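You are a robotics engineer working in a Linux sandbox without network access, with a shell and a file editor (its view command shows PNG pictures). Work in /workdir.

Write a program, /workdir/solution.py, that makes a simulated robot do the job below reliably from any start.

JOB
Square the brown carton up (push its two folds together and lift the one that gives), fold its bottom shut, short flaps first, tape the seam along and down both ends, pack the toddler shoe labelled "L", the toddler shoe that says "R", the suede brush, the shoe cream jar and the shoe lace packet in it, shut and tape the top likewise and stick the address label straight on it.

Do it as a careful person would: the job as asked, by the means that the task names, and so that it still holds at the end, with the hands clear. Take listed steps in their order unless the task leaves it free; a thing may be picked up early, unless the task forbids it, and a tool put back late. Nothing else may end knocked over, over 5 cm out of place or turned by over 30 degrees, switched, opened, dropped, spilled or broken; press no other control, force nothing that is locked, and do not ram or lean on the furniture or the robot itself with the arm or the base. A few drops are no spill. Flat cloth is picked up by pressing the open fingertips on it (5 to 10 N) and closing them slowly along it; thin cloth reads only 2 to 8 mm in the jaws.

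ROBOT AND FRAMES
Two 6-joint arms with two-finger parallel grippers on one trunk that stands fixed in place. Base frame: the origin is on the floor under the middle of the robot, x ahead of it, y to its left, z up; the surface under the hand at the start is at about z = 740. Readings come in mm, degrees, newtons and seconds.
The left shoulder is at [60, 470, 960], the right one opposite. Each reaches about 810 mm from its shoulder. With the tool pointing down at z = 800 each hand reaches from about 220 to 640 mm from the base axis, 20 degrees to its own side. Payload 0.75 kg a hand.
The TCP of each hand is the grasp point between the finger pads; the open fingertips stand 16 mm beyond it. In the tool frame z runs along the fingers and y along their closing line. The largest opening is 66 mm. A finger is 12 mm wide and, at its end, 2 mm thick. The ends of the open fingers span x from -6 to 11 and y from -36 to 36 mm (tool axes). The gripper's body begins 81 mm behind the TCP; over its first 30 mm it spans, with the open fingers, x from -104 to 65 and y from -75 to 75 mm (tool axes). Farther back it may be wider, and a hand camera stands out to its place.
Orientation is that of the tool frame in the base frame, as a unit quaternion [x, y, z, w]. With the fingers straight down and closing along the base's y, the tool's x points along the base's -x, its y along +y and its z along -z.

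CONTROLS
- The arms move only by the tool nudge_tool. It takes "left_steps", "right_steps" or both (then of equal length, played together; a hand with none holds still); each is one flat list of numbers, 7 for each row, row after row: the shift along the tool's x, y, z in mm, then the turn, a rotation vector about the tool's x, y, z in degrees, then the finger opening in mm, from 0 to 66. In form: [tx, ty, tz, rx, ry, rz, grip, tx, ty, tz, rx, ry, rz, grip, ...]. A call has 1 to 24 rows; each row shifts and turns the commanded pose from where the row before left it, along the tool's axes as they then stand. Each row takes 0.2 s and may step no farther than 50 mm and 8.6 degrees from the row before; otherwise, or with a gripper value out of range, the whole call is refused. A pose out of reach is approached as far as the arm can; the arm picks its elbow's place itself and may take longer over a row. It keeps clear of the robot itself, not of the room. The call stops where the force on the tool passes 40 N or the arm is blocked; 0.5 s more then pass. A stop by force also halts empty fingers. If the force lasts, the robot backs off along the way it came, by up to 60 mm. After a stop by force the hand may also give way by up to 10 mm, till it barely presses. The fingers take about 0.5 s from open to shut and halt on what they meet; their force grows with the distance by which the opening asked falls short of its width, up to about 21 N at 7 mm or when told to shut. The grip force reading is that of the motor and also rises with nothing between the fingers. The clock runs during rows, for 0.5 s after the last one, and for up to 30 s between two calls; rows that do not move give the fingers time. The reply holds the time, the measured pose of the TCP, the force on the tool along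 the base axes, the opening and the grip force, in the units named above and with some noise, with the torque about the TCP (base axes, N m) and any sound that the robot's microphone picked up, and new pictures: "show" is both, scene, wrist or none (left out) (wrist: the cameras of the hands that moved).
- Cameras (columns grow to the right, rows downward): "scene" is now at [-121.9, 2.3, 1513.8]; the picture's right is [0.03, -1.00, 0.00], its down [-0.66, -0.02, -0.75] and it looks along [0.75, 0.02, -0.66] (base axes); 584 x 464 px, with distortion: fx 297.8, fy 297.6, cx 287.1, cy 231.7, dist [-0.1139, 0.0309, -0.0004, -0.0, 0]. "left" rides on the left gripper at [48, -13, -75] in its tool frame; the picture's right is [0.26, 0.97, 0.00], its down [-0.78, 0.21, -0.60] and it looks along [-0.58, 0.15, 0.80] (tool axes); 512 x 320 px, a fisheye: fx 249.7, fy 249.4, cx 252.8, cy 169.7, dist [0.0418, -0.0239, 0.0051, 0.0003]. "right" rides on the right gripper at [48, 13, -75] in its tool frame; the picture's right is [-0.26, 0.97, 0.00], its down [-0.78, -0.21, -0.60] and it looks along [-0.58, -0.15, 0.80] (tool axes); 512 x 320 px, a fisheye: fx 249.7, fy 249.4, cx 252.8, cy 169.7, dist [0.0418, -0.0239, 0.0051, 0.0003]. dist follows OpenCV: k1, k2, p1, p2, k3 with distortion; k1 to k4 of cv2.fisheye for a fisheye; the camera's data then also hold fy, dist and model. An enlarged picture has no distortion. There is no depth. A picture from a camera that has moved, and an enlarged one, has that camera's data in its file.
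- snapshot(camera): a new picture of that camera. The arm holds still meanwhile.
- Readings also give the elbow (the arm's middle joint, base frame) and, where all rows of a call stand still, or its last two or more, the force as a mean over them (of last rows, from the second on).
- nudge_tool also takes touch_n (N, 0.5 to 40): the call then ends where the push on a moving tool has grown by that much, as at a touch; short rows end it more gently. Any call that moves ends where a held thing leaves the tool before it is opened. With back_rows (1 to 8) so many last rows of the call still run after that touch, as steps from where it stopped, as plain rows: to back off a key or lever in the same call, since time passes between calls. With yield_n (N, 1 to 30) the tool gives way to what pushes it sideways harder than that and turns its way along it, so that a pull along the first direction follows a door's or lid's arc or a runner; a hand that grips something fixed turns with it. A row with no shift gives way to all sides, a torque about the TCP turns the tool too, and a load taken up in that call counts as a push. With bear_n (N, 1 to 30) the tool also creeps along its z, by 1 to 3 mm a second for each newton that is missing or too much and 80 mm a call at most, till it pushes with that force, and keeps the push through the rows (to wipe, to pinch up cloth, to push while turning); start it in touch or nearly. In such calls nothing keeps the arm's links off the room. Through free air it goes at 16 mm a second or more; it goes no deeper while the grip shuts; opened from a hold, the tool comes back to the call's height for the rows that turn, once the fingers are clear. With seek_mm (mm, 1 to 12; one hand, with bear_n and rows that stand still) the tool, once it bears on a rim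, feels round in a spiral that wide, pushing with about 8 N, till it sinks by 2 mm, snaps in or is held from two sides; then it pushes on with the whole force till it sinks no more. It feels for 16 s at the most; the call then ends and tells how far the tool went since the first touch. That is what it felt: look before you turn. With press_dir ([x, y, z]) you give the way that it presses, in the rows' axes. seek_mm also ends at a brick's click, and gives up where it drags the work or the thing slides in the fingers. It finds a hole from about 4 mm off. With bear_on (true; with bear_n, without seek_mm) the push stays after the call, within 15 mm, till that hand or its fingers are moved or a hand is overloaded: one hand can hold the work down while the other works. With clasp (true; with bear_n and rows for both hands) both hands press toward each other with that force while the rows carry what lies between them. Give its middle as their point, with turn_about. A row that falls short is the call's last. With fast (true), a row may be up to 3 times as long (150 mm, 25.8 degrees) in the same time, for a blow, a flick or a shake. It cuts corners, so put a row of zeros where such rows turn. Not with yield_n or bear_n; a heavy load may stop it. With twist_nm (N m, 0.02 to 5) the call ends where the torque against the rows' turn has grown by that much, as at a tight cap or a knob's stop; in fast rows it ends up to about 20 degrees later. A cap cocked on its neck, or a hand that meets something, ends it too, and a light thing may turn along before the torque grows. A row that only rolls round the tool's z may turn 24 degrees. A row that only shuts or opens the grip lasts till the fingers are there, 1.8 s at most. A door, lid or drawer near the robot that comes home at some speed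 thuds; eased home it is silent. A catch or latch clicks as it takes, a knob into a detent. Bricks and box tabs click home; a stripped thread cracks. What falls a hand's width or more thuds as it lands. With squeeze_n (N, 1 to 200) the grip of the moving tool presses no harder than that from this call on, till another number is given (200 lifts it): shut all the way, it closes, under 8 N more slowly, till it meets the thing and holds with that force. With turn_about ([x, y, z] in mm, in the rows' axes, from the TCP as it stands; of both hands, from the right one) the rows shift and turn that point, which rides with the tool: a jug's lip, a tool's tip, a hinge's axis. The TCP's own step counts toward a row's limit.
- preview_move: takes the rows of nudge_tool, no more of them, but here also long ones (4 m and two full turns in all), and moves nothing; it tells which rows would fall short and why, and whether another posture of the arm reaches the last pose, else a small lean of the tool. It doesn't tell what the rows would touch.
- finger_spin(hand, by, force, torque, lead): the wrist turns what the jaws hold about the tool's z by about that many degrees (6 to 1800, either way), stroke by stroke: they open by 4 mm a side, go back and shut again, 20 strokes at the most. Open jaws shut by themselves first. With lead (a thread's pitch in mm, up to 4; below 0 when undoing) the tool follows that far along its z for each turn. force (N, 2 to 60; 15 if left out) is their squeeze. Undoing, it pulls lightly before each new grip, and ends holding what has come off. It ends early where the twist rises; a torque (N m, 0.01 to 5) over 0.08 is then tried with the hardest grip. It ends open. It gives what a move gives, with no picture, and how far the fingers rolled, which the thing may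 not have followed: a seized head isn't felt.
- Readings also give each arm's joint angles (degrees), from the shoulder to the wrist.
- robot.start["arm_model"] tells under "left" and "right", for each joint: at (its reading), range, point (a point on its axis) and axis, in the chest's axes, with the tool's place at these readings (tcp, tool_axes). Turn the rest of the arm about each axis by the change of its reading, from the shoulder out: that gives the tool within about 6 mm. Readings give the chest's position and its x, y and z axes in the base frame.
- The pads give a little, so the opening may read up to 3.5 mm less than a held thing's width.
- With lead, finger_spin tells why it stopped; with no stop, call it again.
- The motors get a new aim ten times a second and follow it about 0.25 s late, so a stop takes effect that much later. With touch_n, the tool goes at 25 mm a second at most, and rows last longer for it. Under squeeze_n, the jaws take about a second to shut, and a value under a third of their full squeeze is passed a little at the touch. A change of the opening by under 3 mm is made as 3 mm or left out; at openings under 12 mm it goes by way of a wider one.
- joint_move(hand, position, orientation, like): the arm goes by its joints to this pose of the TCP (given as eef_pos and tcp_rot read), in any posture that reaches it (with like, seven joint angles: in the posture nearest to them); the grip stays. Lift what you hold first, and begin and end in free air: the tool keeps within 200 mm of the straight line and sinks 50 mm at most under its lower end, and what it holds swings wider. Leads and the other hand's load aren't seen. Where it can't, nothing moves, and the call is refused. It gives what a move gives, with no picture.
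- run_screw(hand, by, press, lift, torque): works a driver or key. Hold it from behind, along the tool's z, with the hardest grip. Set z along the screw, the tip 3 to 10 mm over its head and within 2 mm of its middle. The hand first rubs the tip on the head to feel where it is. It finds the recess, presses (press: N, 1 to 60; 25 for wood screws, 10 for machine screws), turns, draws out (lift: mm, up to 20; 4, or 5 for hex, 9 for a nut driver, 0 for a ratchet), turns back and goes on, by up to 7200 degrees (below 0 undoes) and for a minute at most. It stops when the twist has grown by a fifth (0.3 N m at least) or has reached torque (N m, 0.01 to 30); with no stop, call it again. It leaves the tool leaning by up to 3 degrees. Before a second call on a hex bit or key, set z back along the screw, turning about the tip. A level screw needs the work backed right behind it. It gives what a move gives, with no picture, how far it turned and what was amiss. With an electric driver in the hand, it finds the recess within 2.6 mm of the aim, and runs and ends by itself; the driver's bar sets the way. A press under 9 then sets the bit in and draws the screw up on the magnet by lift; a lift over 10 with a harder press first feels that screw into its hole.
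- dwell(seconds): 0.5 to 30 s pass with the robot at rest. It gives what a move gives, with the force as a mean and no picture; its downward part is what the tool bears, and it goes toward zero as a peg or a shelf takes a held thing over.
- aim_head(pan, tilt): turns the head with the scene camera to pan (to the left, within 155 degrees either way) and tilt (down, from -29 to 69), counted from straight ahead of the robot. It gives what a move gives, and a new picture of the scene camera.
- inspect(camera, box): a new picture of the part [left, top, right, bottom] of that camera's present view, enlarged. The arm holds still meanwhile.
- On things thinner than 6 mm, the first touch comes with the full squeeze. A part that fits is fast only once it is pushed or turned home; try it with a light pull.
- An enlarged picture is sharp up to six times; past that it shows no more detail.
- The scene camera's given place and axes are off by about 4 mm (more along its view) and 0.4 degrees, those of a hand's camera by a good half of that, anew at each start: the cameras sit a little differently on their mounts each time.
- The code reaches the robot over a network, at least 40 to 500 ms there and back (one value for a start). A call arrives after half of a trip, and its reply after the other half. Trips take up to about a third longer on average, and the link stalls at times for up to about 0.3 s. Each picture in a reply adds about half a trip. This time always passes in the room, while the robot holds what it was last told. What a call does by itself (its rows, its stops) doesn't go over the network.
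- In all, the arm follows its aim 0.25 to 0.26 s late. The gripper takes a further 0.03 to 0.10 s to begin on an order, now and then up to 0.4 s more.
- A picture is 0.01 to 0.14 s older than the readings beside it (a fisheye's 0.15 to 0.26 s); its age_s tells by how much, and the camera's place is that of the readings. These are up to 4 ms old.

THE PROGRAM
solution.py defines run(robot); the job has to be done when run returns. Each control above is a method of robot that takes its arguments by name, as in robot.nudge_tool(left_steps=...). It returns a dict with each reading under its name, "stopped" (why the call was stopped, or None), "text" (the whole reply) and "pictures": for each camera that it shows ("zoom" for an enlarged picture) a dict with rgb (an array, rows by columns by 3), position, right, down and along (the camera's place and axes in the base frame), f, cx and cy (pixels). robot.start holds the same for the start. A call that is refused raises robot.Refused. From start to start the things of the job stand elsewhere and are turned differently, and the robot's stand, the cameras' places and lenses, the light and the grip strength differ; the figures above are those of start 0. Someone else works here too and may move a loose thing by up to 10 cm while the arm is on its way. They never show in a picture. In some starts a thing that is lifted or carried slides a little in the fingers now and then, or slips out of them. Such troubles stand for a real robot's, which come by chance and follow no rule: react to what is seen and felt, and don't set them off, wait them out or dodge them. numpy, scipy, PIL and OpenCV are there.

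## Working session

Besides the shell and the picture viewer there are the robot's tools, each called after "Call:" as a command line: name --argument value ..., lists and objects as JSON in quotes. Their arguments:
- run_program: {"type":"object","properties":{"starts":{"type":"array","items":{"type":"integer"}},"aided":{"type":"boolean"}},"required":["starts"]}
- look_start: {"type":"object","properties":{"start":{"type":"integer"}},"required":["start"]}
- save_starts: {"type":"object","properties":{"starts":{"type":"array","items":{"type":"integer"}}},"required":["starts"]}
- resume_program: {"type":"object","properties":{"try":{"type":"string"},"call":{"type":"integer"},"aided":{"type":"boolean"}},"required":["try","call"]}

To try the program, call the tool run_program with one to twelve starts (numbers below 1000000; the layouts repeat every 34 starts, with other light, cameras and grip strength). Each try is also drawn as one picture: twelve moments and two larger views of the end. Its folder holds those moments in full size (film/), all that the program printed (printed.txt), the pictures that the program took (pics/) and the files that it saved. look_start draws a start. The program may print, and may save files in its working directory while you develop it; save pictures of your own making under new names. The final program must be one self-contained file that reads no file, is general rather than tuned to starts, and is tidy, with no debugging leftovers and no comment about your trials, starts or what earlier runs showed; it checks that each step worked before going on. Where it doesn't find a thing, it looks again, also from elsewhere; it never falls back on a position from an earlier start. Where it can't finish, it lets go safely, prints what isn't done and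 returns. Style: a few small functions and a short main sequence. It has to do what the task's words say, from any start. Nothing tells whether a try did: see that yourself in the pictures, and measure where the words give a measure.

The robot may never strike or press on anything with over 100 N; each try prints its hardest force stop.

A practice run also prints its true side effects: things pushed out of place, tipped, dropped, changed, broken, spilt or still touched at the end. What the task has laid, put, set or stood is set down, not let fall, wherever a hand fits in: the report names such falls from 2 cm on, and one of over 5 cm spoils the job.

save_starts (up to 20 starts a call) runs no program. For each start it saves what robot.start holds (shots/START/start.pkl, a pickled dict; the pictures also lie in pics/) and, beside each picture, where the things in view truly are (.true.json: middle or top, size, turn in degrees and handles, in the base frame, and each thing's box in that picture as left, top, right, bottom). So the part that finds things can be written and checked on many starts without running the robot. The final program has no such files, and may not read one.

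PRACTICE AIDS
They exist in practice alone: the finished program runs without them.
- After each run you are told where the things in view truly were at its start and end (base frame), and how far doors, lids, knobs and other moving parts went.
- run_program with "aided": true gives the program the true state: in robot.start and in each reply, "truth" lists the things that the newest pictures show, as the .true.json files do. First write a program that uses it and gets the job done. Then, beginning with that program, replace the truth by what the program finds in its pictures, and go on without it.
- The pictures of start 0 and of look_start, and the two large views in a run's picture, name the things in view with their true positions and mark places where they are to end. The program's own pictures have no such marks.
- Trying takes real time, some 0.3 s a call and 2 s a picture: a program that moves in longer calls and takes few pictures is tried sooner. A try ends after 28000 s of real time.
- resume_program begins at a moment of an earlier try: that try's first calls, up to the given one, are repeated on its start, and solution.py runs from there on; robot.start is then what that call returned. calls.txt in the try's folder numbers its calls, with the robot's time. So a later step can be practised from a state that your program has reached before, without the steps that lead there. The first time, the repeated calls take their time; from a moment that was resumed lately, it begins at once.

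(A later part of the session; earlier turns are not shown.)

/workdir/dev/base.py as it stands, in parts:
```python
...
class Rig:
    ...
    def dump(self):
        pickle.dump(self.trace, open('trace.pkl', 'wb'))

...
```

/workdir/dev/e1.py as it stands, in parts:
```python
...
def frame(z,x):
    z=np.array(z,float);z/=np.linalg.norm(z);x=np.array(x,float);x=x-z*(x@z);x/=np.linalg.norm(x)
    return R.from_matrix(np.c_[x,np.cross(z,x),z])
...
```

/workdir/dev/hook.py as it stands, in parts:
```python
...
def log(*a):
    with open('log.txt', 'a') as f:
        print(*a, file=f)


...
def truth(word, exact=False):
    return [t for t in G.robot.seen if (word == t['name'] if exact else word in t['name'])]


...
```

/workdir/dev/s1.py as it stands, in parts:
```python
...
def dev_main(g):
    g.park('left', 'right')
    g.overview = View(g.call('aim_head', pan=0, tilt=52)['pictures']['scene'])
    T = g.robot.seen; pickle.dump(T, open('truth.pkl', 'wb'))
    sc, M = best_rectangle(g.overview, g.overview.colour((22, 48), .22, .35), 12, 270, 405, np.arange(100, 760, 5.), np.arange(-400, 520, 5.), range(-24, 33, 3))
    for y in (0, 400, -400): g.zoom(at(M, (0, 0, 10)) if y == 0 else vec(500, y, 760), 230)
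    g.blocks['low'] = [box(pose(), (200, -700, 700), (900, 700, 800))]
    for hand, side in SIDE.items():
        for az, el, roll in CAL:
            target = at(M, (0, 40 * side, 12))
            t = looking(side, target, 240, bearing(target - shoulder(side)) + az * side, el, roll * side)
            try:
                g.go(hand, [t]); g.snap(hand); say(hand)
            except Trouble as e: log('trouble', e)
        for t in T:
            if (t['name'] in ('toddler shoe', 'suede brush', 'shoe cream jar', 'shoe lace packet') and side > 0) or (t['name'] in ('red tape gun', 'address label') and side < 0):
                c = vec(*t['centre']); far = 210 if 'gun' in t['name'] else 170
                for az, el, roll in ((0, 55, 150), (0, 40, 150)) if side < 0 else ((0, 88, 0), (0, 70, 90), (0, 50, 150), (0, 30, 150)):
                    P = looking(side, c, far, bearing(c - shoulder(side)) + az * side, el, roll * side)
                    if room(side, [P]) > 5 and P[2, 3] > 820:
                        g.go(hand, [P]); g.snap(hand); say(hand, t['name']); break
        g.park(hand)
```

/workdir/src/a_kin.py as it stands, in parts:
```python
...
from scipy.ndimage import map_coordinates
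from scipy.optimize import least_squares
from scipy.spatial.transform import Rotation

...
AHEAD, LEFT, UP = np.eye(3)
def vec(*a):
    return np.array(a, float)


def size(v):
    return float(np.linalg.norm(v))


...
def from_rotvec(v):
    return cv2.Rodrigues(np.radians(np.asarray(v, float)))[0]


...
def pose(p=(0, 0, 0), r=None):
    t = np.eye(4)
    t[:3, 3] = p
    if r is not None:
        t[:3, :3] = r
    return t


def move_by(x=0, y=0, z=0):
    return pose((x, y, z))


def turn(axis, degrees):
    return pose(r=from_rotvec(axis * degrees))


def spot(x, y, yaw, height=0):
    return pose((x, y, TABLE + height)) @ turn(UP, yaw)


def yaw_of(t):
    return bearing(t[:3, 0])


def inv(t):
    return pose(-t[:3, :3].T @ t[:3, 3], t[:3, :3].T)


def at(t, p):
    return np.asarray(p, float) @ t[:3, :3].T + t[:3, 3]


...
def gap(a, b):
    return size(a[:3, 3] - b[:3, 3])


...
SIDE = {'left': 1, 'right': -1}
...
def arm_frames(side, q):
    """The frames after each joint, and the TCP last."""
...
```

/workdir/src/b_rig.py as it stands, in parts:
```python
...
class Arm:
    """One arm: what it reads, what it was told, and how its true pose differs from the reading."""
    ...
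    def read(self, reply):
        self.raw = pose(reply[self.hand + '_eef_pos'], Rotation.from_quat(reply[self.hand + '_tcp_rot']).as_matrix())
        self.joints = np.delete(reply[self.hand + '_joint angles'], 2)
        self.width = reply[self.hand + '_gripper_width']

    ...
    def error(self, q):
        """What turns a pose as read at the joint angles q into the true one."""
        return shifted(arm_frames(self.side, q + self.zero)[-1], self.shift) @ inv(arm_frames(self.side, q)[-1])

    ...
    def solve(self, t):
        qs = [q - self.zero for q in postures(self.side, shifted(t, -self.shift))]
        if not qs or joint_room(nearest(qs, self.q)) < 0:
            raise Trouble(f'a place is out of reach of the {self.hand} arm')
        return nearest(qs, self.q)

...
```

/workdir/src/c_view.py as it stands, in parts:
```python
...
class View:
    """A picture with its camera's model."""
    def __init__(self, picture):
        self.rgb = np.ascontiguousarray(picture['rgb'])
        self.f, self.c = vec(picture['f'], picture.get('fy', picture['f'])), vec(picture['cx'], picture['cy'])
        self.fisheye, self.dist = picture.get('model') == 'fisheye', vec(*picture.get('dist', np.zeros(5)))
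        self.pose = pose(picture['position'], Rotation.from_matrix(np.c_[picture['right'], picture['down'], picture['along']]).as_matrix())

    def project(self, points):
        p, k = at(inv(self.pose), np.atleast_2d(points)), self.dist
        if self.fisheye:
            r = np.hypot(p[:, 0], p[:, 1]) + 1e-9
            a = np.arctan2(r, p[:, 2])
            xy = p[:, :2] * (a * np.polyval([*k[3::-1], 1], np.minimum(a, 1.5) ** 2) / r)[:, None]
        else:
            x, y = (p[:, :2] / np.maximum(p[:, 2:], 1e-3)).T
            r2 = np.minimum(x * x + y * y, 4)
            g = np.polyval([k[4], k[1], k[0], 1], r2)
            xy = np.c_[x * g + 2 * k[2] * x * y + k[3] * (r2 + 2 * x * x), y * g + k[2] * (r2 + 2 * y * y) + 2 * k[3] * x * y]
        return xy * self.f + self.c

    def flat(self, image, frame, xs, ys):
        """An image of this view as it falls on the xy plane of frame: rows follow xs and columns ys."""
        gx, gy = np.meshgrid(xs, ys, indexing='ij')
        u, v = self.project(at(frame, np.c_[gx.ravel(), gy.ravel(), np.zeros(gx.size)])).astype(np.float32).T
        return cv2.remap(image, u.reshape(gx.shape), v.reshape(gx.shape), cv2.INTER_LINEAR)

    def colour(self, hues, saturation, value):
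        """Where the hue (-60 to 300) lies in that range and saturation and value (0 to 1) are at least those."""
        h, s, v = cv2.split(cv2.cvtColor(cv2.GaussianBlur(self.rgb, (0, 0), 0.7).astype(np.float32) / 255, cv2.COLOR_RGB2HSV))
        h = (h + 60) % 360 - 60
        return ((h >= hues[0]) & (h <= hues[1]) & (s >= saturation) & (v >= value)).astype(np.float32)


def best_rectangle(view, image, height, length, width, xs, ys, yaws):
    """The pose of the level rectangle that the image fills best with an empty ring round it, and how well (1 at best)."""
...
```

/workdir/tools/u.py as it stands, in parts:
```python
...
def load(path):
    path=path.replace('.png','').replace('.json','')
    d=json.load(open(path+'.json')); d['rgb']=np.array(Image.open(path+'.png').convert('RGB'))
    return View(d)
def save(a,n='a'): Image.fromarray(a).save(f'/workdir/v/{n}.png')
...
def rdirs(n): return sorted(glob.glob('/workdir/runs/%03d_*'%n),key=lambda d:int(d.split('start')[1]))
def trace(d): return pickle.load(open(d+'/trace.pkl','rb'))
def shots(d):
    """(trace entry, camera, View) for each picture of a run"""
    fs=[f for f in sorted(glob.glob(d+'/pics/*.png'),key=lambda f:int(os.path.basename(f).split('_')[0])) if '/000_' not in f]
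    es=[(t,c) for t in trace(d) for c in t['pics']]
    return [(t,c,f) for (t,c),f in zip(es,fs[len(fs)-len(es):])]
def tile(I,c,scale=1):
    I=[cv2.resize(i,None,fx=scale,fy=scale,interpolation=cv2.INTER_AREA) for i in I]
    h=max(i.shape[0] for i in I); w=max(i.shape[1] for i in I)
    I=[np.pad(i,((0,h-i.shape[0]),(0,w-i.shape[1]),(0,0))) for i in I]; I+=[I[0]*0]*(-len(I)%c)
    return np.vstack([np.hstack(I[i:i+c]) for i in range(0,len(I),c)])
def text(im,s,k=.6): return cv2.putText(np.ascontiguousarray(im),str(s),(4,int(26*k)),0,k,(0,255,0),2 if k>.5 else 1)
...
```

View /workdir/v/a.png

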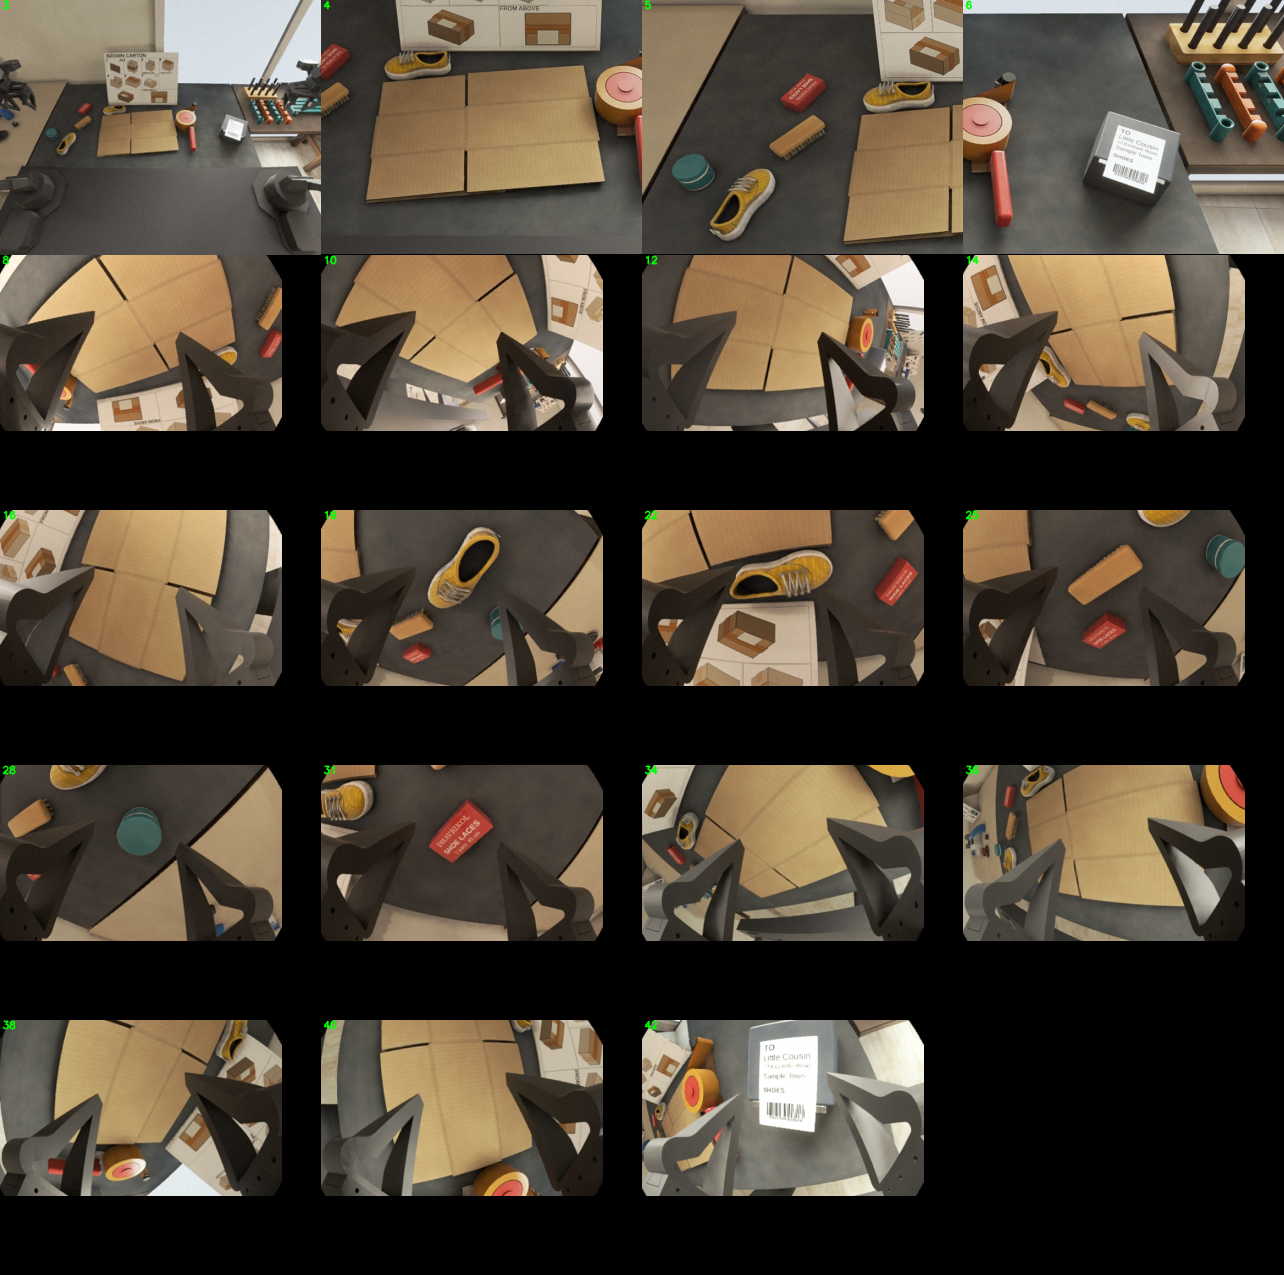

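```bash
cd /workdir && python3 - <<'E'
import re
p='src/c_view.py'; s=open(p).read()
s=s.replace('''Rotation.from_matrix(np.c_[picture['right'], picture['down'], picture['along']]).as_matrix())
''','''Rotation.from_matrix(np.c_[picture['right'], picture['down'], picture['along']]).as_matrix())
        self.hidden = np.zeros(self.rgb.shape[:2], np.uint8)

    def hide(self, points):
        """Marks what lies behind the hull of these points as not seen."""
        points = points[at(inv(self.pose), points)[:, 2] > 5]
        if len(points) > 2:
            cv2.fillConvexPoly(self.hidden, cv2.convexHull(self.project(points).clip(-9999, 9999).astype(np.int32)), 1)

    def sample(self, image, pixels):
        """The image's values at these pixels; NaN where it shows nothing of the scene."""
        u, v = np.moveaxis(pixels, -1, 0)
        seen = map_coordinates(self.hidden, [v, u], order=0, cval=1) == 0
        return np.where(seen, map_coordinates(image, [v, u], order=1), np.nan)
''')
s+='''

def find_edges(view, image, points, outer, reach, least):
    """Searches from the points toward the outer points and back, within reach mm, for where the image falls off most.

    Gives the pixels found, the directions across the edge, and which of the points have an edge."""
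    pixels = view.project(points)
    across = view.project(outer[0]) - pixels
    along = view.project(outer[1]) - pixels
    normal = along[:, ::-1] * (1, -1) / np.linalg.norm(along, axis=1, keepdims=True)
    normal *= np.sign((normal * across).sum(1, keepdims=True))
    reach = np.maximum(reach * view.f[0] / np.linalg.norm(points - view.pose[:3, 3], axis=1), 1.5)[:, None]
    s = np.arange(-reach.max() - 2, reach.max() + 2.1, 0.5)
    profile = view.sample(image, pixels[:, None] + s[:, None] * normal[:, None])
    s, fall = s[2:-2], np.nan_to_num(profile[:, :-4] - profile[:, 4:])
    peak = (fall * np.clip(1 - 0.5 * (s / reach) ** 2, 0, None) * (abs(s) <= reach)).argmax(1)
    best = fall[np.arange(len(peak)), peak]
    weight = np.clip(fall - 0.6 * best[:, None], 0, None) * (abs(s - s[peak][:, None]) < 2.2) + 1e-9
    return pixels + normal * ((weight * s).sum(1) / weight.sum(1))[:, None], normal, best > least


def misfit(view, points, edges):
    pixels, normal, found = edges
    return ((view.project(points) - pixels) * normal).sum(1)[found]
'''
open(p,'w').write(s)
E
cat > src/d_cal.py <<'E'


# ---------------------------------------------------------------- the flat carton, and what it tells of arms and cameras

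CARD = (22, 48), 0.22, 0.3


def lens(side):
    """The hand camera in the tool frame."""
    return move_by(48, -13 * side, -75) @ turn(UP, 90 - 15 * side) @ turn(AHEAD, -36.7)


def hide_fingers(view, side, width):
    tool = view.pose @ inv(lens(side))
    for s in (1, -1):
        view.hide(at(tool, np.vstack([np.linspace((x * 9, s * (width / 2 + y * 5 - 3), 19), (x * 24, s * (width / 2 + y * 45 - 3), -75), 12)
                                      for x in (-1, 1) for y in (0, 1)])))


def flat_edges():
    """Points on the upper flaps' edges of the flat carton, the way out at each, and which of them belong to its outline."""
    rows = []
    for s in (1, -1):
        rows += [(s * 136.9, y, s, 0, 1) for y in np.linspace(-280, -60, 12)]
        rows += [(s * x, y, 0, out, outline) for x in np.linspace(60, 120, 5)
                 for y, out, outline in ((-287.1, -1, 1), (117.5, 1, 1), (-52.8, 1, 0), (-47.2, -1, 0))]
    rows += [(129.5, y, 1, 0, 2) for y in np.linspace(-40, 110, 8)] + [(-129.5, y, -1, 0, 2) for y in np.linspace(-40, 110, 8)]
    x, y, dx, dy, outline = np.transpose(rows)
    return np.c_[x, y, np.interp(y, (-50, 120), (13.7, 7.7))], np.c_[dx, dy, 0 * x], outline


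def match_flat(view, flat, reach):
    points, out, outline = flat_edges()
    outer = at(flat, points + out), at(flat, points + np.cross(UP, out))
    if reach > 6:
        pixels, normal, found = find_edges(view, cv2.GaussianBlur(view.colour(*CARD), (0, 0), 1), at(flat, points), outer, reach, 0.4)
        return pixels, normal, found & (outline > 0)
    pixels, normal, found = find_edges(view, cv2.GaussianBlur(view.rgb[..., 0] / 255, (0, 0), 0.6), at(flat, points), outer, reach, 0.07)
    ray = at(inv(flat), view.pose[:3, 3]) - points
    facing = (ray * out).sum(1) / ray[:, 2]
    return pixels, normal, found & np.where(outline == 2, facing < -0.9, facing < FACING)


FACING = 0.25


def calibrate(rig, flat, shots):
    """Fits the joints' zeros, the cameras' mounts and the flat carton's pose to pictures of it: (arm or None, joints, view)."""
    spread = np.r_[np.tile(np.r_[[0.5] * 3, [2.5] * 3, [1.5] * 6, [0.2] * 3], 2), 3, 3, 4, [0.3] * 3, 30, 30, 5]
    given = [view.pose for _, _, view in shots]
    mount = lambda x: pose(x[:3], from_rotvec(x[3:]))
    home, points = vec(10, 0, 105, 0, 75, 0), flat_edges()[0]

    def apply(z):
        x = z * spread
        for arm, y in zip(rig.arms.values(), (x[:15], x[15:30])):
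            arm.zero, arm.mount = y[:6], mount(y[9:])
            arm.shift = y[6:9] + (arm_frames(arm.side, home)[-1] - arm_frames(arm.side, home + y[:6])[-1])[:3, 3]
        rig.head_mount = mount(x[30:36])
        for (arm, joints, view), t in zip(shots, given):
            view.pose = arm.error(joints) @ t @ arm.mount if arm else t @ rig.head_mount
        return flat @ move_by(*x[36:38]) @ turn(UP, x[38])

    def residual(z):
        placed = at(apply(z), points)
        return np.concatenate([misfit(view, placed, e) for (_, _, view), e in zip(shots, edges)] + [0.5 * z])

    z = np.zeros(len(spread))
    for reach in (45, 20, 9, 4, 2.5):
        edges = [match_flat(view, apply(z), reach) for _, _, view in shots]
        fit = least_squares(residual, z, loss='soft_l1', f_scale=reach / 8, max_nfev=8, diff_step=1e-4, x_scale=1.0)
        z = fit.x
    rig.debug = z * spread, fit, edges
    return apply(z)
E
cat > tools/c1.py <<'E'
exec(open('/workdir/tools/u.py').read())
def rebuild(d):
    """rig with calibration inputs from a survey run"""
    S=shots(d); rig=object.__new__(Rig); r=trace(d)[0]['r']
    rig.arms={h:Arm(h,r) for h in SIDE}; rig.left,rig.right=rig.arms.values(); rig.blocks={}
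    tr=trace(d); out=[]
    for t,c,f in S:
        v=load(f)
        if c in SIDE:
            r=tr[t['n']-2]['r']; hide_fingers(v,SIDE[c],66); out.append((rig.arms[c],np.delete(r[c+'_joint angles'],2),v))
        else: out.append((None,None,v))
    return rig,out
def is_cal(line): return len(line.split('off')[0].split('[')[0].split())==2
if __name__=='__main__':
  if len(sys.argv)>1: FACING=float(sys.argv[1])
  res={}
  for d in rdirs(66):
    rig,S=rebuild(d); lines=[l for l in open(d+'/log.txt') if ' off ' in l]
    T=pickle.load(open(d+'/truth.pkl','rb')); t=[t for t in T if t['name']=='brown carton inside'][0]; Ft=spot(*t['top'][:2],t['yaw']+90)@move_by(45)
    sc,M=best_rectangle(S[0][2],S[0][2].colour(*CARD),12,270,405,np.arange(100,760,5.),np.arange(-400,520,5.),range(-24,33,3))
    cal=[S[1]]+[s for s,l in zip(S[4:],lines) if is_cal(l)]
    t0=time.time(); F=calibrate(rig,M@move_by(y=85),cal); x,fit,E=rig.debug; e=abs(fit.fun[:-39])
    print(d[-7:],len(cal),'err',F[:2,3]-Ft[:2,3],'%.1f'%(yaw_of(F)-yaw_of(Ft)),'res %.2f %.2f n%d'%(np.median(e),np.percentile(e,90),len(e)),'L',x[:6],x[6:12],'R',x[15:21],x[21:27],'S',x[30:36],'%.0fs'%(time.time()-t0))
    rest=[s for s in S if not any(s is c for c in cal)]
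    for arm,j,v in rest: v.pose=arm.error(j)@v.pose@arm.mount if arm else v.pose@rig.head_mount
    res[d]=dict(F=F,views=[(a and a.hand,v.pose) for a,j,v in S],tags=['over','carton','left','right']+['cal' if is_cal(l) else ' '.join(l.split('[')[0].split()[1:-1]) for l in lines])
    if d.endswith('27'):
        I=[]
        for (a,j,v),(px,n,ok) in zip(cal,E):
            im=v.rgb.copy(); im[v.hidden>0]//=2
            for u,o in zip(v.project(at(F,flat_edges()[0])),ok): cv2.circle(im,tuple(u.astype(int)),2,(0,255,0) if o else (255,0,0),-1)
            I.append(im[:320,:512] if a else cv2.resize(im,(404,320)))
        save(tile(I[:6],3,.7))
  pickle.dump(res,open('/workdir/v/cal66.pkl','wb'))
E
python3 tools/c1.py
```

```text
_start6 11 err [2.4 1.1] 0.0 res 0.18 0.88 n382 L [-0.9 -0.3 -0.5  2.9 -1.1 -0.9] [ 0.5  0.5  2.4 -0.9  0.7  2.6] R [ 0.6 -0.4  1.1 -4.8  0.6 -2.9] [-0.4 -1.  -3.9 -0.5  1.6 -0.3] S [ -0.6 -12.9   0.8  -0.9  -0.2   0.3] 3s
_start8 10 err [-1.5 -0.8] 0.1 res 0.27 0.98 n382 L [ 1.1  0.  -0.1 -3.8  1.2  1.3] [-0.1  0.8 -0.3  0.2  1.7 -0.3] R [ 0.2  1.  -0.2 -1.4 -0.6  0.3] [ 0.1 -0.9  4.6 -2.2 -0.2 -0.2] S [-0.3 -1.  -2.2  0.1  0.4 -0.3] 3s
start10 11 err [0.7 0.6] -0.1 res 0.24 1.07 n422 L [-0.4 -0.4  0.4  1.7  0.1  0.9] [-0.8 -1.1  1.4  1.7  0.4 -0.7] R [-0.7  0.3 -0.2  2.8  3.2 -0.9] [ 0.9  0.9  3.3  1.2 -1.6  4.2] S [-5.9 -1.5 -5.6 -0.4  0.3  0.2] 3s
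start12 11 err [-0.8 -0.2] 0.2 res 0.24 0.89 n420 L [ 0.  -0.1 -0.1  2.3  2.9 -0.7] [ 0.6 -0.4  1.6  0.2 -0.5 -1.1] R [ 0.5  0.5  0.1 -2.2 -1.2  0.4] [-0.   0.   0.7 -1.5 -0.  -0.8] S [-2.5  1.9 -4.4 -0.4 -0.1 -0.9] 3s
start17 9 err [-2.7  0. ] 0.0 res 0.18 0.63 n328 L [ 0.  -0.3  0.4  3.1  0.3  1.3] [ 0.3 -1.3  2.6  0.5 -3.6  0.6] R [ 0.4 -0.2 -0.2 -0.  -0.6 -0.1] [0.  0.3 0.8 2.2 0.6 1.5] S [-2.8  3.4  1.1 -0.2  0.2 -0.5] 3s
start19 11 err [-1.6 -1.9] -0.3 res 0.23 0.90 n396 L [ 1.2 -0.1  0.2 -2.9  0.5 -2.9] [ 0.7 -0.  -0.5 -0.4 -0.9 -0.7] R [-0.2 -0.2  0.1  1.9  1.   4.9] [-0.  -0.1 -0.2 -0.7  2.7  0.5] S [  0.1  -6.8 -10.3  -0.6  -0.2  -0.3] 4s
start21 11 err [-6.5  2.7] 0.6 res 0.45 2.09 n344 L [ 1.1 -1.6  1.4  1.1  0.2 -0.4] [ 2.  -0.5 -1.5 -1.4 -2.8  9.9] R [ 2.  -0.3  0.  -3.5  1.6 -1.3] [ 0.2 -0.  -6.5  1.9  2.5 -2.9] S [ -2.   82.3 -19.9   5.   -0.3  -0.7] 3s
start27 11 err [-0.3 -3.1] 0.2 res 0.52 2.02 n356 L [ 0.   2.1 -2.  -1.9  0.3 -0.2] [ 1.5  0.3 -0.1  3.9  1.5  0. ] R [-1.  -0.8  0.8  4.6  1.7 -2. ] [-0.2  2.2  1.3 -1.   1.2 -1.2] S [16.7 99.8 -5.7  5.6 -0.5  0.9] 3s
start28 8 err [-4.6  0. ] -0.4 res 0.20 0.67 n280 L [-0.4 -0.   0.4  2.2  0.8  2.7] [-1.1 -1.5  0.1  2.2  1.1 -4.3] R [-0.4  0.1 -0.   2.5  0.1 -0.4] [ 0.3  0.7 -0.3  3.   2.4  1.8] S [ -1.9  -8.1 -12.6  -0.7   0.1   0.4] 2s
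start29 10 err [-1.5  3.2] 0.1 res 0.17 0.73 n377 L [-0.2 -0.7  1.   2.5 -1.1  0.1] [ 0.3 -1.3  0.3  1.9 -2.5 -1.5] R [ 0.4  1.5 -0.7 -2.8  0.5  3.4] [-0.2  0.3  3.6 -1.7  1.1  0.5] S [-5.9 -0.4 -7.3 -0.  -0.1 -0.1] 3s
start31 11 err [ 0.5 -1.3] 0.1 res 0.20 0.74 n367 L [ 0.3 -0.3 -0.1  0.1  1.8 -0.9] [ 0.1  1.3  0.1 -1.7 -0.3 -1.1] R [-0.4  0.1  0.2  0.7 -0.5 -3.8] [-0.1 -0.5  1.2 -0.9  0.9  2.5] S [ 1.6 -1.  -3.   0.  -0.3 -0. ] 3s
start32 11 err [-3.9 -2.2] -0.2 res 0.32 1.42 n384 L [ 1.6 -2.3  2.  -0.9 -1.6 -1.9] [-1.4 -3.4 -2.5  0.8 -1.4  4.7] R [-0.9  1.  -1.   3.  -2.5  3.2] [ 1.1  2.1  2.4 -0.4  2.9 -4.3] S [-3.9 -2.4 -3.1 -0.3  0.3 -0.4] 3s
```

View /workdir/v/a.png

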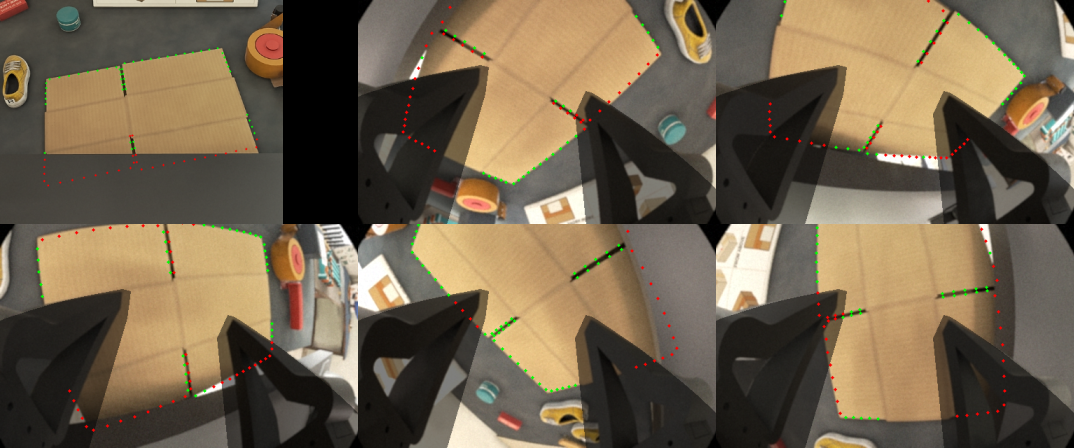

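```bash
cd /workdir && python3 - <<'E'
p='src/c_view.py'; s=open(p).read()
s+='''

def improve(residual, z, noise, rounds=3):
    """Robust least squares from z on, for parameters that are scaled to be about 0 +- 1 beforehand."""
    for _ in range(rounds):
        r = residual(z)
        slope = np.array([(residual(z + 0.01 * d) - r) / 0.01 for d in np.eye(len(z))]).reshape(len(z), -1)
        weighted = slope / (noise ** 2 + 2 * r ** 2)
        z = z - np.linalg.solve(weighted @ slope.T + np.eye(len(z)), weighted @ r + z)
    return z
'''
open(p,'w').write(s)
p='src/d_cal.py'; s=open(p).read()
s=s.replace(" + [0.5 * z])",")").replace('''        fit = least_squares(residual, z, loss='soft_l1', f_scale=reach / 8, max_nfev=8, diff_step=1e-4, x_scale=1.0)
        z = fit.x
    rig.debug = z * spread, fit, edges''','''        z = improve(residual, z, reach / 3)
    rig.debug = z * spread, residual(z), edges''').replace("(45, 20, 9, 4, 2.5)","(45, 25, 12, 5, 3, 2)")
s=s.replace('''    outer = at(flat, points + out), at(flat, points + np.cross(UP, out))
''','''    outer = at(flat, points + out), at(flat, points + np.cross(UP, out))
    clear = at(flat, points)[:, 0] > (215 if view.fisheye else 255)
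''').replace("found & (outline > 0)","found & clear & (outline > 0)").replace("found & np.where","found & clear & np.where")
open(p,'w').write(s)
p='src/a_kin.py'; s=open(p).read(); open(p,'w').write(s.replace("from scipy.optimize import least_squares\n",""))
p='tools/c1.py'; s=open(p).read(); open(p,'w').write(s.replace("abs(fit.fun[:-39])","abs(fit)"))
E
python3 tools/c1.py
```

```text
_start6 11 err [0.  2.6] 0.2 res 0.17 0.83 n364 L [-0.7 -0.  -0.6  2.9 -1.  -0.6] [0.7 0.5 2.2 0.5 1.8 1.2] R [ 0.8  0.   0.5 -4.8  0.7 -2.9] [-0.6 -1.1 -2.9 -0.3  1.7  0.2] S [-2.5  0.3 -0.3 -0.2 -0.2  0.1] 2s
_start8 10 err [-0.8 -0.2] 0.1 res 0.20 1.26 n381 L [ 0.9  0.1 -0.1 -3.8  1.2  1.3] [-0.2  1.1  0.   0.4  1.5 -0. ] R [ 0.3  0.5 -0.1 -1.4 -0.3  0.2] [ 0.1 -0.5  2.  -1.6 -0.3 -0.5] S [ 2.4 -1.1 -0.7  0.1  0.2 -0.1] 2s
start10 11 err [-0.9  0.5] 0.0 res 0.17 1.42 n415 L [-0.3 -0.1 -0.1  1.7  0.3  1.2] [ 0.  -0.9  1.1  1.   0.9 -1.9] R [-0.2 -0.2  0.2  2.8  3.  -0.5] [ 0.8  0.7  0.9  1.1 -0.4  2.9] S [-1.   1.3 -6.7 -0.3 -0.   0.2] 2s
start12 11 err [ 0.3 -0. ] -0.1 res 0.18 0.95 n419 L [ 0.1 -0.2 -0.   2.3  2.8 -0.9] [ 1.  -0.3  1.4  0.3 -0.4 -1. ] R [ 0.3  0.5  0.1 -2.2 -1.2  0.5] [-0.4  0.2  0.6 -1.5 -0.2 -1. ] S [-0.6  1.7 -3.1 -0.3 -0.2 -0.3] 2s
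start17 9 err [-2.5  0.4] -0.1 res 0.13 0.65 n328 L [ 0.  -0.3  0.3  3.1  0.4  1.2] [ 0.4 -0.9  2.   0.7 -2.8  0.1] R [ 0.3 -0.1 -0.2  0.1 -0.6 -0.1] [-0.2  0.8  0.8  1.8  0.7  1.3] S [-0.3  1.7  2.1 -0.3  0.1 -0.1] 2s
start19 11 err [-0.8 -1.8] -0.2 res 0.20 1.21 n410 L [ 1.  -0.   0.1 -3.   0.6 -3. ] [ 0.2 -0.1 -0.5 -0.2 -0.3 -0.9] R [-0.2 -0.2  0.1  1.9  1.   4.9] [ 0.6 -0.2  0.  -0.7  2.4  0.7] S [ -1.   -0.1 -10.2  -0.2  -0.2  -0.4] 2s
start21 11 err [-2.9  3. ] 0.1 res 0.23 0.95 n300 L [ 0.2 -0.1 -0.   0.9  0.8 -1.6] [ 0.3  1.2 -1.1 -1.   1.1  2.7] R [ 0.9  0.3 -0.2 -3.3  1.5 -2.1] [-0.5 -1.6 -1.4  0.8 -2.  -0.6] S [-1.4 -2.4 -3.2  0.3 -0.3  0.1] 2s
start27 11 err [ 0.9 -1.2] 0.4 res 0.16 0.55 n281 L [ 0.3  0.4 -0.7 -1.8  0.1  0.4] [-0.6 -0.  -0.6  1.   0.8  0.2] R [-1.2 -0.3  0.2  4.6  1.8 -2.2] [ 0.9  0.6  2.1  2.3 -0.3 -3.3] S [ 2.5  0.6 -1.6 -0.2  0.2  0. ] 2s
start28 8 err [-1.7 -0.2] -0.1 res 0.15 0.45 n288 L [-0.5 -0.1  0.2  2.2  0.8  2.8] [-0.1 -0.4  1.3  1.8  0.5 -2.9] R [-0.8  0.   0.2  3.2 -0.1 -1.6] [ 0.9  0.4 -0.   2.2  2.5  1.8] S [ 0.1 -0.1 -9.6 -0.1 -0.   0.2] 2s
start29 10 err [-1.   3.8] 0.2 res 0.17 0.76 n376 L [-0.3 -0.5  0.8  2.5 -1.1  0.1] [ 0.7 -0.4  0.5  1.9 -2.2 -1.4] R [ 0.5  0.9 -0.5 -2.9  0.5  3.4] [-0.4 -0.1  1.4 -1.9  0.9  0.6] S [-2.  -0.7 -5.1  0.  -0.4  0.1] 2s
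start31 11 err [-0.5 -1.6] 0.0 res 0.18 0.78 n358 L [ 0.4 -0.2 -0.2  0.1  1.9 -0.8] [ 0.   1.   0.8 -1.9 -0.1 -0.9] R [-0.3  0.1  0.2  0.7 -0.4 -3.6] [ 0.2 -0.9  0.6 -0.9  0.9  2. ] S [ 0.4 -0.4 -3.5  0.  -0.2 -0. ] 2s
start32 11 err [-1.  -1.4] -0.3 res 0.15 0.53 n400 L [ 0.5 -0.1  0.3 -1.  -1.5 -3.2] [-0.5 -1.8  0.5  2.3 -1.8  1.6] R [-0.6 -0.3  0.1  2.9 -2.7  3.6] [ 0.8  2.   0.6 -0.1  0.8 -2.1] S [ 1.1  0.1 -3.5 -0.1 -0.   0.1] 2s
```

```bash
cd /workdir && cat > tools/c2.py <<'E'
exec(open('/workdir/tools/c1.py').read().split("if __name__")[0])
from collections import defaultdict
R=pickle.load(open('/workdir/v/cal66.pkl','rb')); K=defaultdict(list)
P,O,OL=flat_edges(); FACING=9
for d,r in R.items():
    rig,S=rebuild(d); row=[]
    for (a,j,v),(h,T),tag in zip(S,r['views'],r['tags']):
        if tag not in('cal','carton'): continue
        v.pose=T; F=r['F']; px,n,ok=match_flat(v,F,4); e=-((v.project(at(F,P))-px)*n).sum(1)
        mm=((v.project(at(F,P+O))-v.project(at(F,P)))*n).sum(1)
        ray=at(inv(F),T[:3,3])-P; fc=(ray*O).sum(1)/ray[:,2]
        for i in np.where(ok)[0]:
            cls='slot' if OL[i]==0 else 'short' if OL[i]==2 else 'long' if O[i,0] else 'yl' if O[i,1]>0 else 'yr'
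            K[h is None,cls,int(np.digitize(fc[i],(-.5,0,.25,.6)))].append(e[i]/mm[i])
        row.append('%.2f'%np.percentile(abs(e[ok&(fc<.25)]),70))
    print(d[-7:],*row)
for k in sorted(K):
    if len(K[k])>15: print(k,len(K[k]),np.percentile(K[k],(15,50,85)))
E
python3 tools/c2.py
```

```text
_start6 0.11 0.23 0.22 0.27 0.48 0.73 0.52 0.16 0.66 0.32 0.22
_start8 0.25 1.56 0.18 0.38 0.41 0.57 1.02 1.26 0.25 0.55
start10 0.29 0.12 0.14 0.34 0.22 0.26 0.31 0.27 0.77 0.38 1.75
start12 0.19 0.19 0.35 0.65 1.10 0.46 0.67 0.34 0.17 0.39 0.34
start17 0.13 0.19 0.19 0.27 1.39 0.48 0.31 0.15 0.25
start19 0.20 0.70 0.21 0.16 0.65 0.77 1.06 0.55 0.34 0.47 0.66
start21 0.13 0.37 0.14 0.28 0.46 0.85 0.96 0.29 0.78 0.36 0.35
start27 0.15 0.32 0.30 0.22 0.35 0.13 0.25 0.30 0.42 0.53 0.27
start28 0.16 0.31 0.16 0.24 0.24 0.31 0.25 0.25
start29 0.23 0.20 0.20 0.28 0.38 0.28 0.68 0.32 0.21 0.24
start31 0.17 0.74 0.16 0.34 0.57 0.22 0.71 0.20 0.22 0.31 0.38
start32 0.12 0.42 0.26 0.25 0.42 0.21 0.11 0.26 0.45 0.22 0.11
(False, 'long', 0) 912 [-0.7 -0.1  0.3]
(False, 'long', 1) 493 [-0.3  0.   0.3]
(False, 'short', 0) 272 [1.  2.6 3.5]
(False, 'slot', 0) 505 [-0.4 -0.   0.3]
(False, 'slot', 1) 414 [-0.4  0.   0.3]
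(False, 'slot', 2) 234 [-0.2  0.1  0.4]
(False, 'slot', 3) 333 [-0.1  0.3  0.7]
(False, 'slot', 4) 433 [-0.6  0.2  0.7]
(False, 'yl', 0) 303 [-1.  -0.2  0.4]
(False, 'yl', 1) 135 [-0.4 -0.1  0.2]
(False, 'yr', 0) 325 [-0.4  0.2  0.8]
(False, 'yr', 1) 102 [-0.5 -0.1  0.3]
(True, 'long', 0) 144 [-0.2 -0.1  0.1]
(True, 'long', 3) 76 [-1.   0.2  0.4]
(True, 'long', 4) 24 [0.1 0.5 1. ]
(True, 'short', 0) 60 [3.  3.5 3.7]
(True, 'slot', 1) 104 [-0.2 -0.   0.2]
(True, 'slot', 2) 106 [-0.2 -0.1  0.1]
(True, 'yl', 1) 97 [-0.3 -0.2 -0.1]
(True, 'yr', 1) 90 [-0.1  0.1  0.1]
```

```bash
cd /workdir && python3 - <<'E'
p='src/d_cal.py'; s=open(p).read()
a=s.index("    ray = at(inv(flat)"); b=s.index("def calibrate")
s=s[:a]+"    return pixels, normal, found & clear & (outline < 2)\n\n\n"+s[b:]
open(p,'w').write(s)
p='tools/c2.py'; s=open(p).read()
s=s.replace("row.append('%.2f'%np.percentile(abs(e[ok&(fc<.25)]),70))","""mv=0
        if h:
            tr=trace(d); t=[t for t,c,f in shots(d)][[x[2] for x in S].index(v)]; r0=tr[t['n']-2]['r']; raw=pose(r0[h+'_eef_pos'],Rotation.from_quat(r0[h+'_tcp_rot']).as_matrix())
            rel=inv(raw)@View(dict(t['pics'][h],rgb=v.rgb)).pose; ref=K.setdefault((d,h,'x'),[rel])[0]; mv=gap(rel,ref)
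        row.append('%.2f/%.1f'%(np.percentile(abs(e[ok]),70),mv))""").replace("for k in sorted(K):","for k in []:")
open(p,'w').write(s)
E
python3 tools/c1.py | cut -c1-230; python3 tools/c2.py
```

```text
_start6 11 err [-0.5  2.9] 0.2 res 0.16 0.66 n412 L [-0.7  0.1 -0.6  2.9 -1.  -0.6] [0.8 0.4 2.9 0.5 2.1 1.1] R [ 0.9  0.   0.5 -4.8  0.8 -2.8] [-0.6 -1.  -3.1 -0.3  1.7  0.1] S [-2.5  0.5 -0.6 -0.3 -0.3  0.1] 2s
_start8 10 err [-2.2  0.5] -0.0 res 0.18 0.87 n428 L [ 1.1  0.1  0.  -3.8  1.1  1.2] [-0.5  1.5  0.2  0.6  1.7 -0.3] R [ 0.7  0.1 -0.2 -1.4 -0.1  0.8] [ 0.2 -1.   0.8 -1.2  0.  -1. ] S [ 1.8 -2.  -1.   0.   0.2  0.1] 2s
start10 11 err [-1.4  1.4] -0.0 res 0.12 0.37 n465 L [-0.3 -0.  -0.   1.6  0.2  1.2] [-0.  -0.3  1.5  1.1  0.9 -1.9] R [-0.1 -0.1 -0.4  2.8  3.5 -0.3] [ 0.8  0.1  1.6  0.9 -0.7  3.4] S [-1.   0.9 -7.4 -0.3 -0.1  0.4] 2s
start12 11 err [0.1 0.5] -0.1 res 0.14 0.48 n466 L [ 0.1 -0.2 -0.   2.3  2.9 -1. ] [ 1.2  0.   2.   0.4 -0.2 -0.8] R [ 0.6  0.1  0.1 -2.3 -1.1  0.9] [-0.4 -0.3 -0.7 -1.9 -0.4 -1.1] S [-0.9  2.3 -3.3 -0.3 -0.2 -0.3] 2s
start17 9 err [-2.9  0.5] -0.1 res 0.14 0.43 n392 L [ 0.1 -0.2  0.2  3.1  0.4  1.2] [ 0.4 -0.9  2.4  0.9 -2.7  0.1] R [ 0.4 -0.1 -0.2  0.  -0.6 -0. ] [-0.2  0.8  0.8  1.8  0.8  1.3] S [-0.2  1.7  2.  -0.3  0.  -0.1] 2s
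start19 11 err [-1.2 -1.2] -0.2 res 0.21 0.77 n453 L [ 1.   0.   0.3 -3.   0.5 -3. ] [ 0.3 -0.3  0.3 -0.2 -0.3 -0.9] R [-0.1 -0.2  0.1  1.9  1.1  5. ] [ 0.6  0.1  0.  -0.6  2.5  0.8] S [ -0.9  -0.2 -10.4  -0.2  -0.2  -0.3] 2s
start21 11 err [-3.4  3.6] 0.1 res 0.20 0.63 n324 L [ 0.2 -0.1  0.1  0.9  0.8 -1.7] [ 0.3  1.  -0.2 -1.4  0.8  3.1] R [ 1.1  0.1 -0.3 -3.4  1.7 -1.6] [-0.4 -1.5 -2.   1.2 -1.5 -0.5] S [-1.9 -2.2 -3.6  0.3 -0.3  0.2] 2s
start27 11 err [ 0.4 -0.9] 0.4 res 0.14 0.38 n314 L [ 0.3  0.4 -0.6 -1.8  0.1  0.4] [-0.5 -0.1 -0.2  1.   0.8  0.3] R [-1.1 -0.5  0.2  4.6  1.8 -2. ] [ 0.9  0.7  2.2  2.6  0.3 -2.8] S [ 2.3  0.8 -1.8 -0.2  0.2  0. ] 2s
start28 8 err [-0.6 -0.1] 0.1 res 0.15 0.38 n336 L [-0.7 -0.1  0.2  2.2  0.8  2.7] [ 0.3 -0.5  1.3  2.   0.5 -2.9] R [-0.9  0.   0.2  3.3 -0.2 -1.9] [ 1.1  0.4 -0.2  2.3  2.4  2. ] S [-0.3  3.  -9.9  0.1  0.   0.1] 2s
start29 10 err [-2.   4.1] 0.0 res 0.14 0.40 n424 L [-0.2 -0.5  0.9  2.5 -1.1  0. ] [ 0.4 -0.5  0.7  2.  -2.2 -1.5] R [ 0.7  0.9 -0.6 -2.9  0.6  3.8] [-0.1 -0.2  1.4 -1.9  0.7  0.5] S [-2.5 -0.8 -5.5 -0.1 -0.4  0.2] 2s
start31 11 err [-1.4 -1.1] 0.0 res 0.15 0.56 n409 L [ 0.5 -0.2 -0.1  0.1  1.9 -0.8] [ 0.1  0.9  1.1 -2.4 -0.3 -0.9] R [-0.1 -0.   0.1  0.7 -0.4 -3.3] [ 0.3 -0.9 -0.2 -1.1  1.4  1.7] S [ 0.2  0.2 -4.1  0.  -0.2 -0. ] 2s
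start32 11 err [-1.5 -1.3] -0.3 res 0.14 0.41 n450 L [ 0.5 -0.1  0.4 -1.  -1.6 -3.2] [-0.6 -1.9  0.9  2.3 -2.1  1.8] R [-0.6 -0.3  0.   2.9 -2.6  3.6] [ 0.7  2.1  0.5  0.1  1.  -2.3] S [ 0.7 -0.6 -3.4 -0.2 -0.   0. ] 2s
_start6 0.10/0.0 0.22/0.0 0.39/0.8 0.40/1.0 0.27/1.3 0.61/1.1 0.55/0.0 0.17/1.1 0.73/1.3 0.20/0.4 0.23/0.6
_start8 0.12/0.0 0.92/0.0 0.28/0.7 0.68/0.8 0.22/0.5 0.49/1.0 0.36/0.0 1.28/0.8 0.20/1.2 0.28/1.1
start10 0.17/0.0 0.18/0.0 0.16/0.5 0.30/2.1 0.13/0.1 0.28/1.2 0.18/0.0 0.17/1.0 2.33/0.8 0.26/0.6 0.14/0.9
start12 0.16/0.0 0.19/0.0 0.36/1.2 0.67/1.1 0.54/1.2 0.45/1.2 0.16/0.0 0.21/0.6 0.14/1.5 0.19/1.1 0.16/0.8
start17 0.09/0.0 0.18/0.0 0.25/0.9 0.36/1.3 0.27/1.1 0.46/1.0 0.28/0.0 0.16/0.8 0.25/1.9
start19 0.17/0.0 0.36/0.0 0.30/0.8 0.31/1.0 0.15/0.8 0.71/1.2 0.95/0.0 0.26/0.7 0.38/0.7 0.34/0.5 0.69/0.7
start21 0.13/0.0 0.24/0.0 0.24/0.6 0.25/1.0 0.37/1.0 0.63/1.0 0.54/0.0 0.21/0.9 0.73/1.5 0.55/0.6 0.49/1.0
start27 0.14/0.0 0.27/0.0 0.31/1.7 0.21/1.7 0.35/1.5 0.18/1.2 0.11/0.0 0.25/1.1 0.19/1.9 0.23/1.0 0.25/1.4
start28 0.16/0.0 0.27/0.0 0.23/0.6 0.24/1.4 0.27/1.1 0.32/1.1 0.21/0.0 0.33/0.7
start29 0.11/0.0 0.19/0.0 0.25/0.6 0.25/0.7 0.29/0.5 0.29/1.1 0.30/0.0 0.30/1.3 0.10/1.6 0.18/1.1
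start31 0.14/0.0 0.61/0.0 0.12/1.2 0.24/1.5 0.39/1.1 0.23/0.7 0.30/0.0 0.24/0.9 0.25/1.2 0.17/0.8 0.27/1.2
start32 0.12/0.0 0.31/0.0 0.25/1.6 0.24/1.1 0.28/1.3 0.20/1.5 0.16/0.0 0.34/0.6 0.26/0.5 0.19/0.3 0.19/0.9
```

```bash
cd /workdir && cat > tools/c3.py <<'E'
exec(open('/workdir/tools/c1.py').read().split("if __name__")[0])
R=pickle.load(open('/workdir/v/cal66.pkl','rb'))
def data():
    for d,r in R.items():
        rig,S=rebuild(d); T=pickle.load(open(d+'/truth.pkl','rb')); V=[]
        sh=shots(d)
        for (a,j,v),(h,P),tag,(t,c,f) in zip(S,r['views'],r['tags'],sh):
            v.pose=P; v.tag=tag; v.truth=t['r'].get('truth',[]); V.append(v)
        yield d,r['F'],V,T
def ipose(t): return spot(*t['centre'][:2],t['yaw'])
def aimed(v,name):
    c=[t for t in v.truth if t['name']==name]
    return min(c,key=lambda t:size(v.project(vec(*t['centre']))[0]-(253,120))) if c else None
E
python3 - <<'E'
exec(open('/workdir/tools/c3.py').read())
from collections import defaultdict
A=defaultdict(list)
for d,F,V,T in data():
    for v in V:
        for name,z,hx,hy,k in (('toddler shoe',8,85,45,2),('suede brush',28,70,45,2),('red tape gun',46,175,85,1.2),('address label',75,70,90,1.5)):
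            if v.tag==name and aimed(v,name):
                t=aimed(v,name); xs=np.arange(-hx,hx,1/k); ys=np.arange(hy,-hy,-1/k)
                im=v.flat(v.rgb,ipose(t)@move_by(z=z),xs,ys).transpose(1,0,2).copy()
                l,w=t['size'][:2]; cv2.rectangle(im,(int((hx-l/2)*k),int((hy-w/2)*k)),(int((hx+l/2)*k),int((hy+w/2)*k)),(0,255,0),1)
                A[name].append(text(im,[x['centre'] for x in T if x['name']==name].index(t['centre']) if t['centre'] in [x['centre'] for x in T] else '?'))
I=[tile(A['toddler shoe'][:8],4),tile(A['suede brush'][:4],4),tile(A['red tape gun'][:3],3),tile(A['address label'][:6],6)]
w=max(i.shape[1] for i in I); save(np.vstack([np.pad(i,((0,0),(0,w-i.shape[1]),(0,0))) for i in I]))
E
```

```text
Traceback (most recent call last):
  File "<stdin>", line 11, in <module>
KeyError: 'centre'
```

View /workdir/v/a.png

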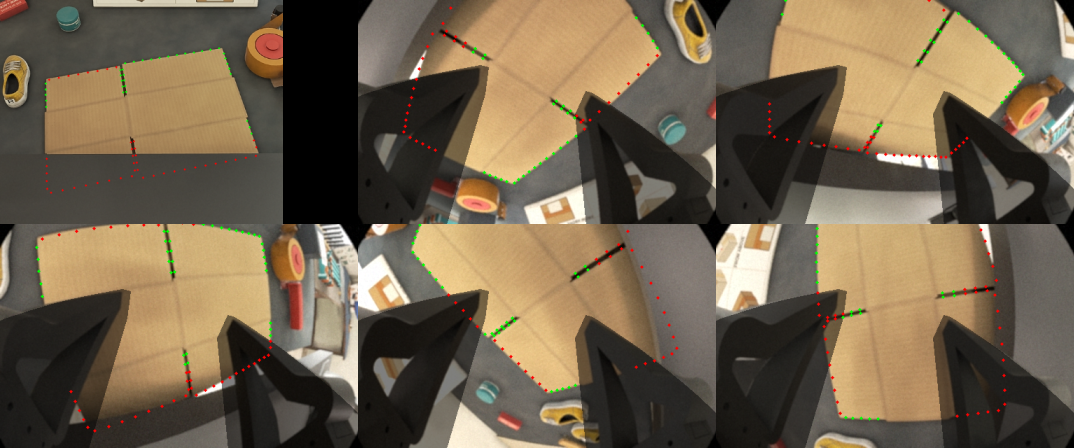

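```bash
cd /workdir && python3 - <<'E'
exec(open('/workdir/tools/c3.py').read())
from collections import defaultdict
A=defaultdict(list)
for d,F,V,T in data():
    for v in V:
        for name,z,hx,hy,k in (('toddler shoe',8,85,45,2),('suede brush',28,70,45,2),('red tape gun',46,175,85,1.2),('address label',75,70,90,1.5)):
            if v.tag==name and aimed(v,name):
                t=aimed(v,name); xs=np.arange(-hx,hx,1/k); ys=np.arange(hy,-hy,-1/k)
                im=v.flat(v.rgb,ipose(t)@move_by(z=z),xs,ys).transpose(1,0,2).copy()
                l,w=t['size'][:2]; cv2.rectangle(im,(int((hx-l/2)*k),int((hy-w/2)*k)),(int((hx+l/2)*k),int((hy+w/2)*k)),(0,255,0),1)
                A[name].append(im)
I=[tile(A['toddler shoe'][:8],4),tile(A['suede brush'][:4],4),tile(A['red tape gun'][:3],3),tile(A['address label'][:6],6)]
w=max(i.shape[1] for i in I); save(np.vstack([np.pad(i,((0,0),(0,w-i.shape[1]),(0,0))) for i in I]))
E
```

```text
(no output)
```

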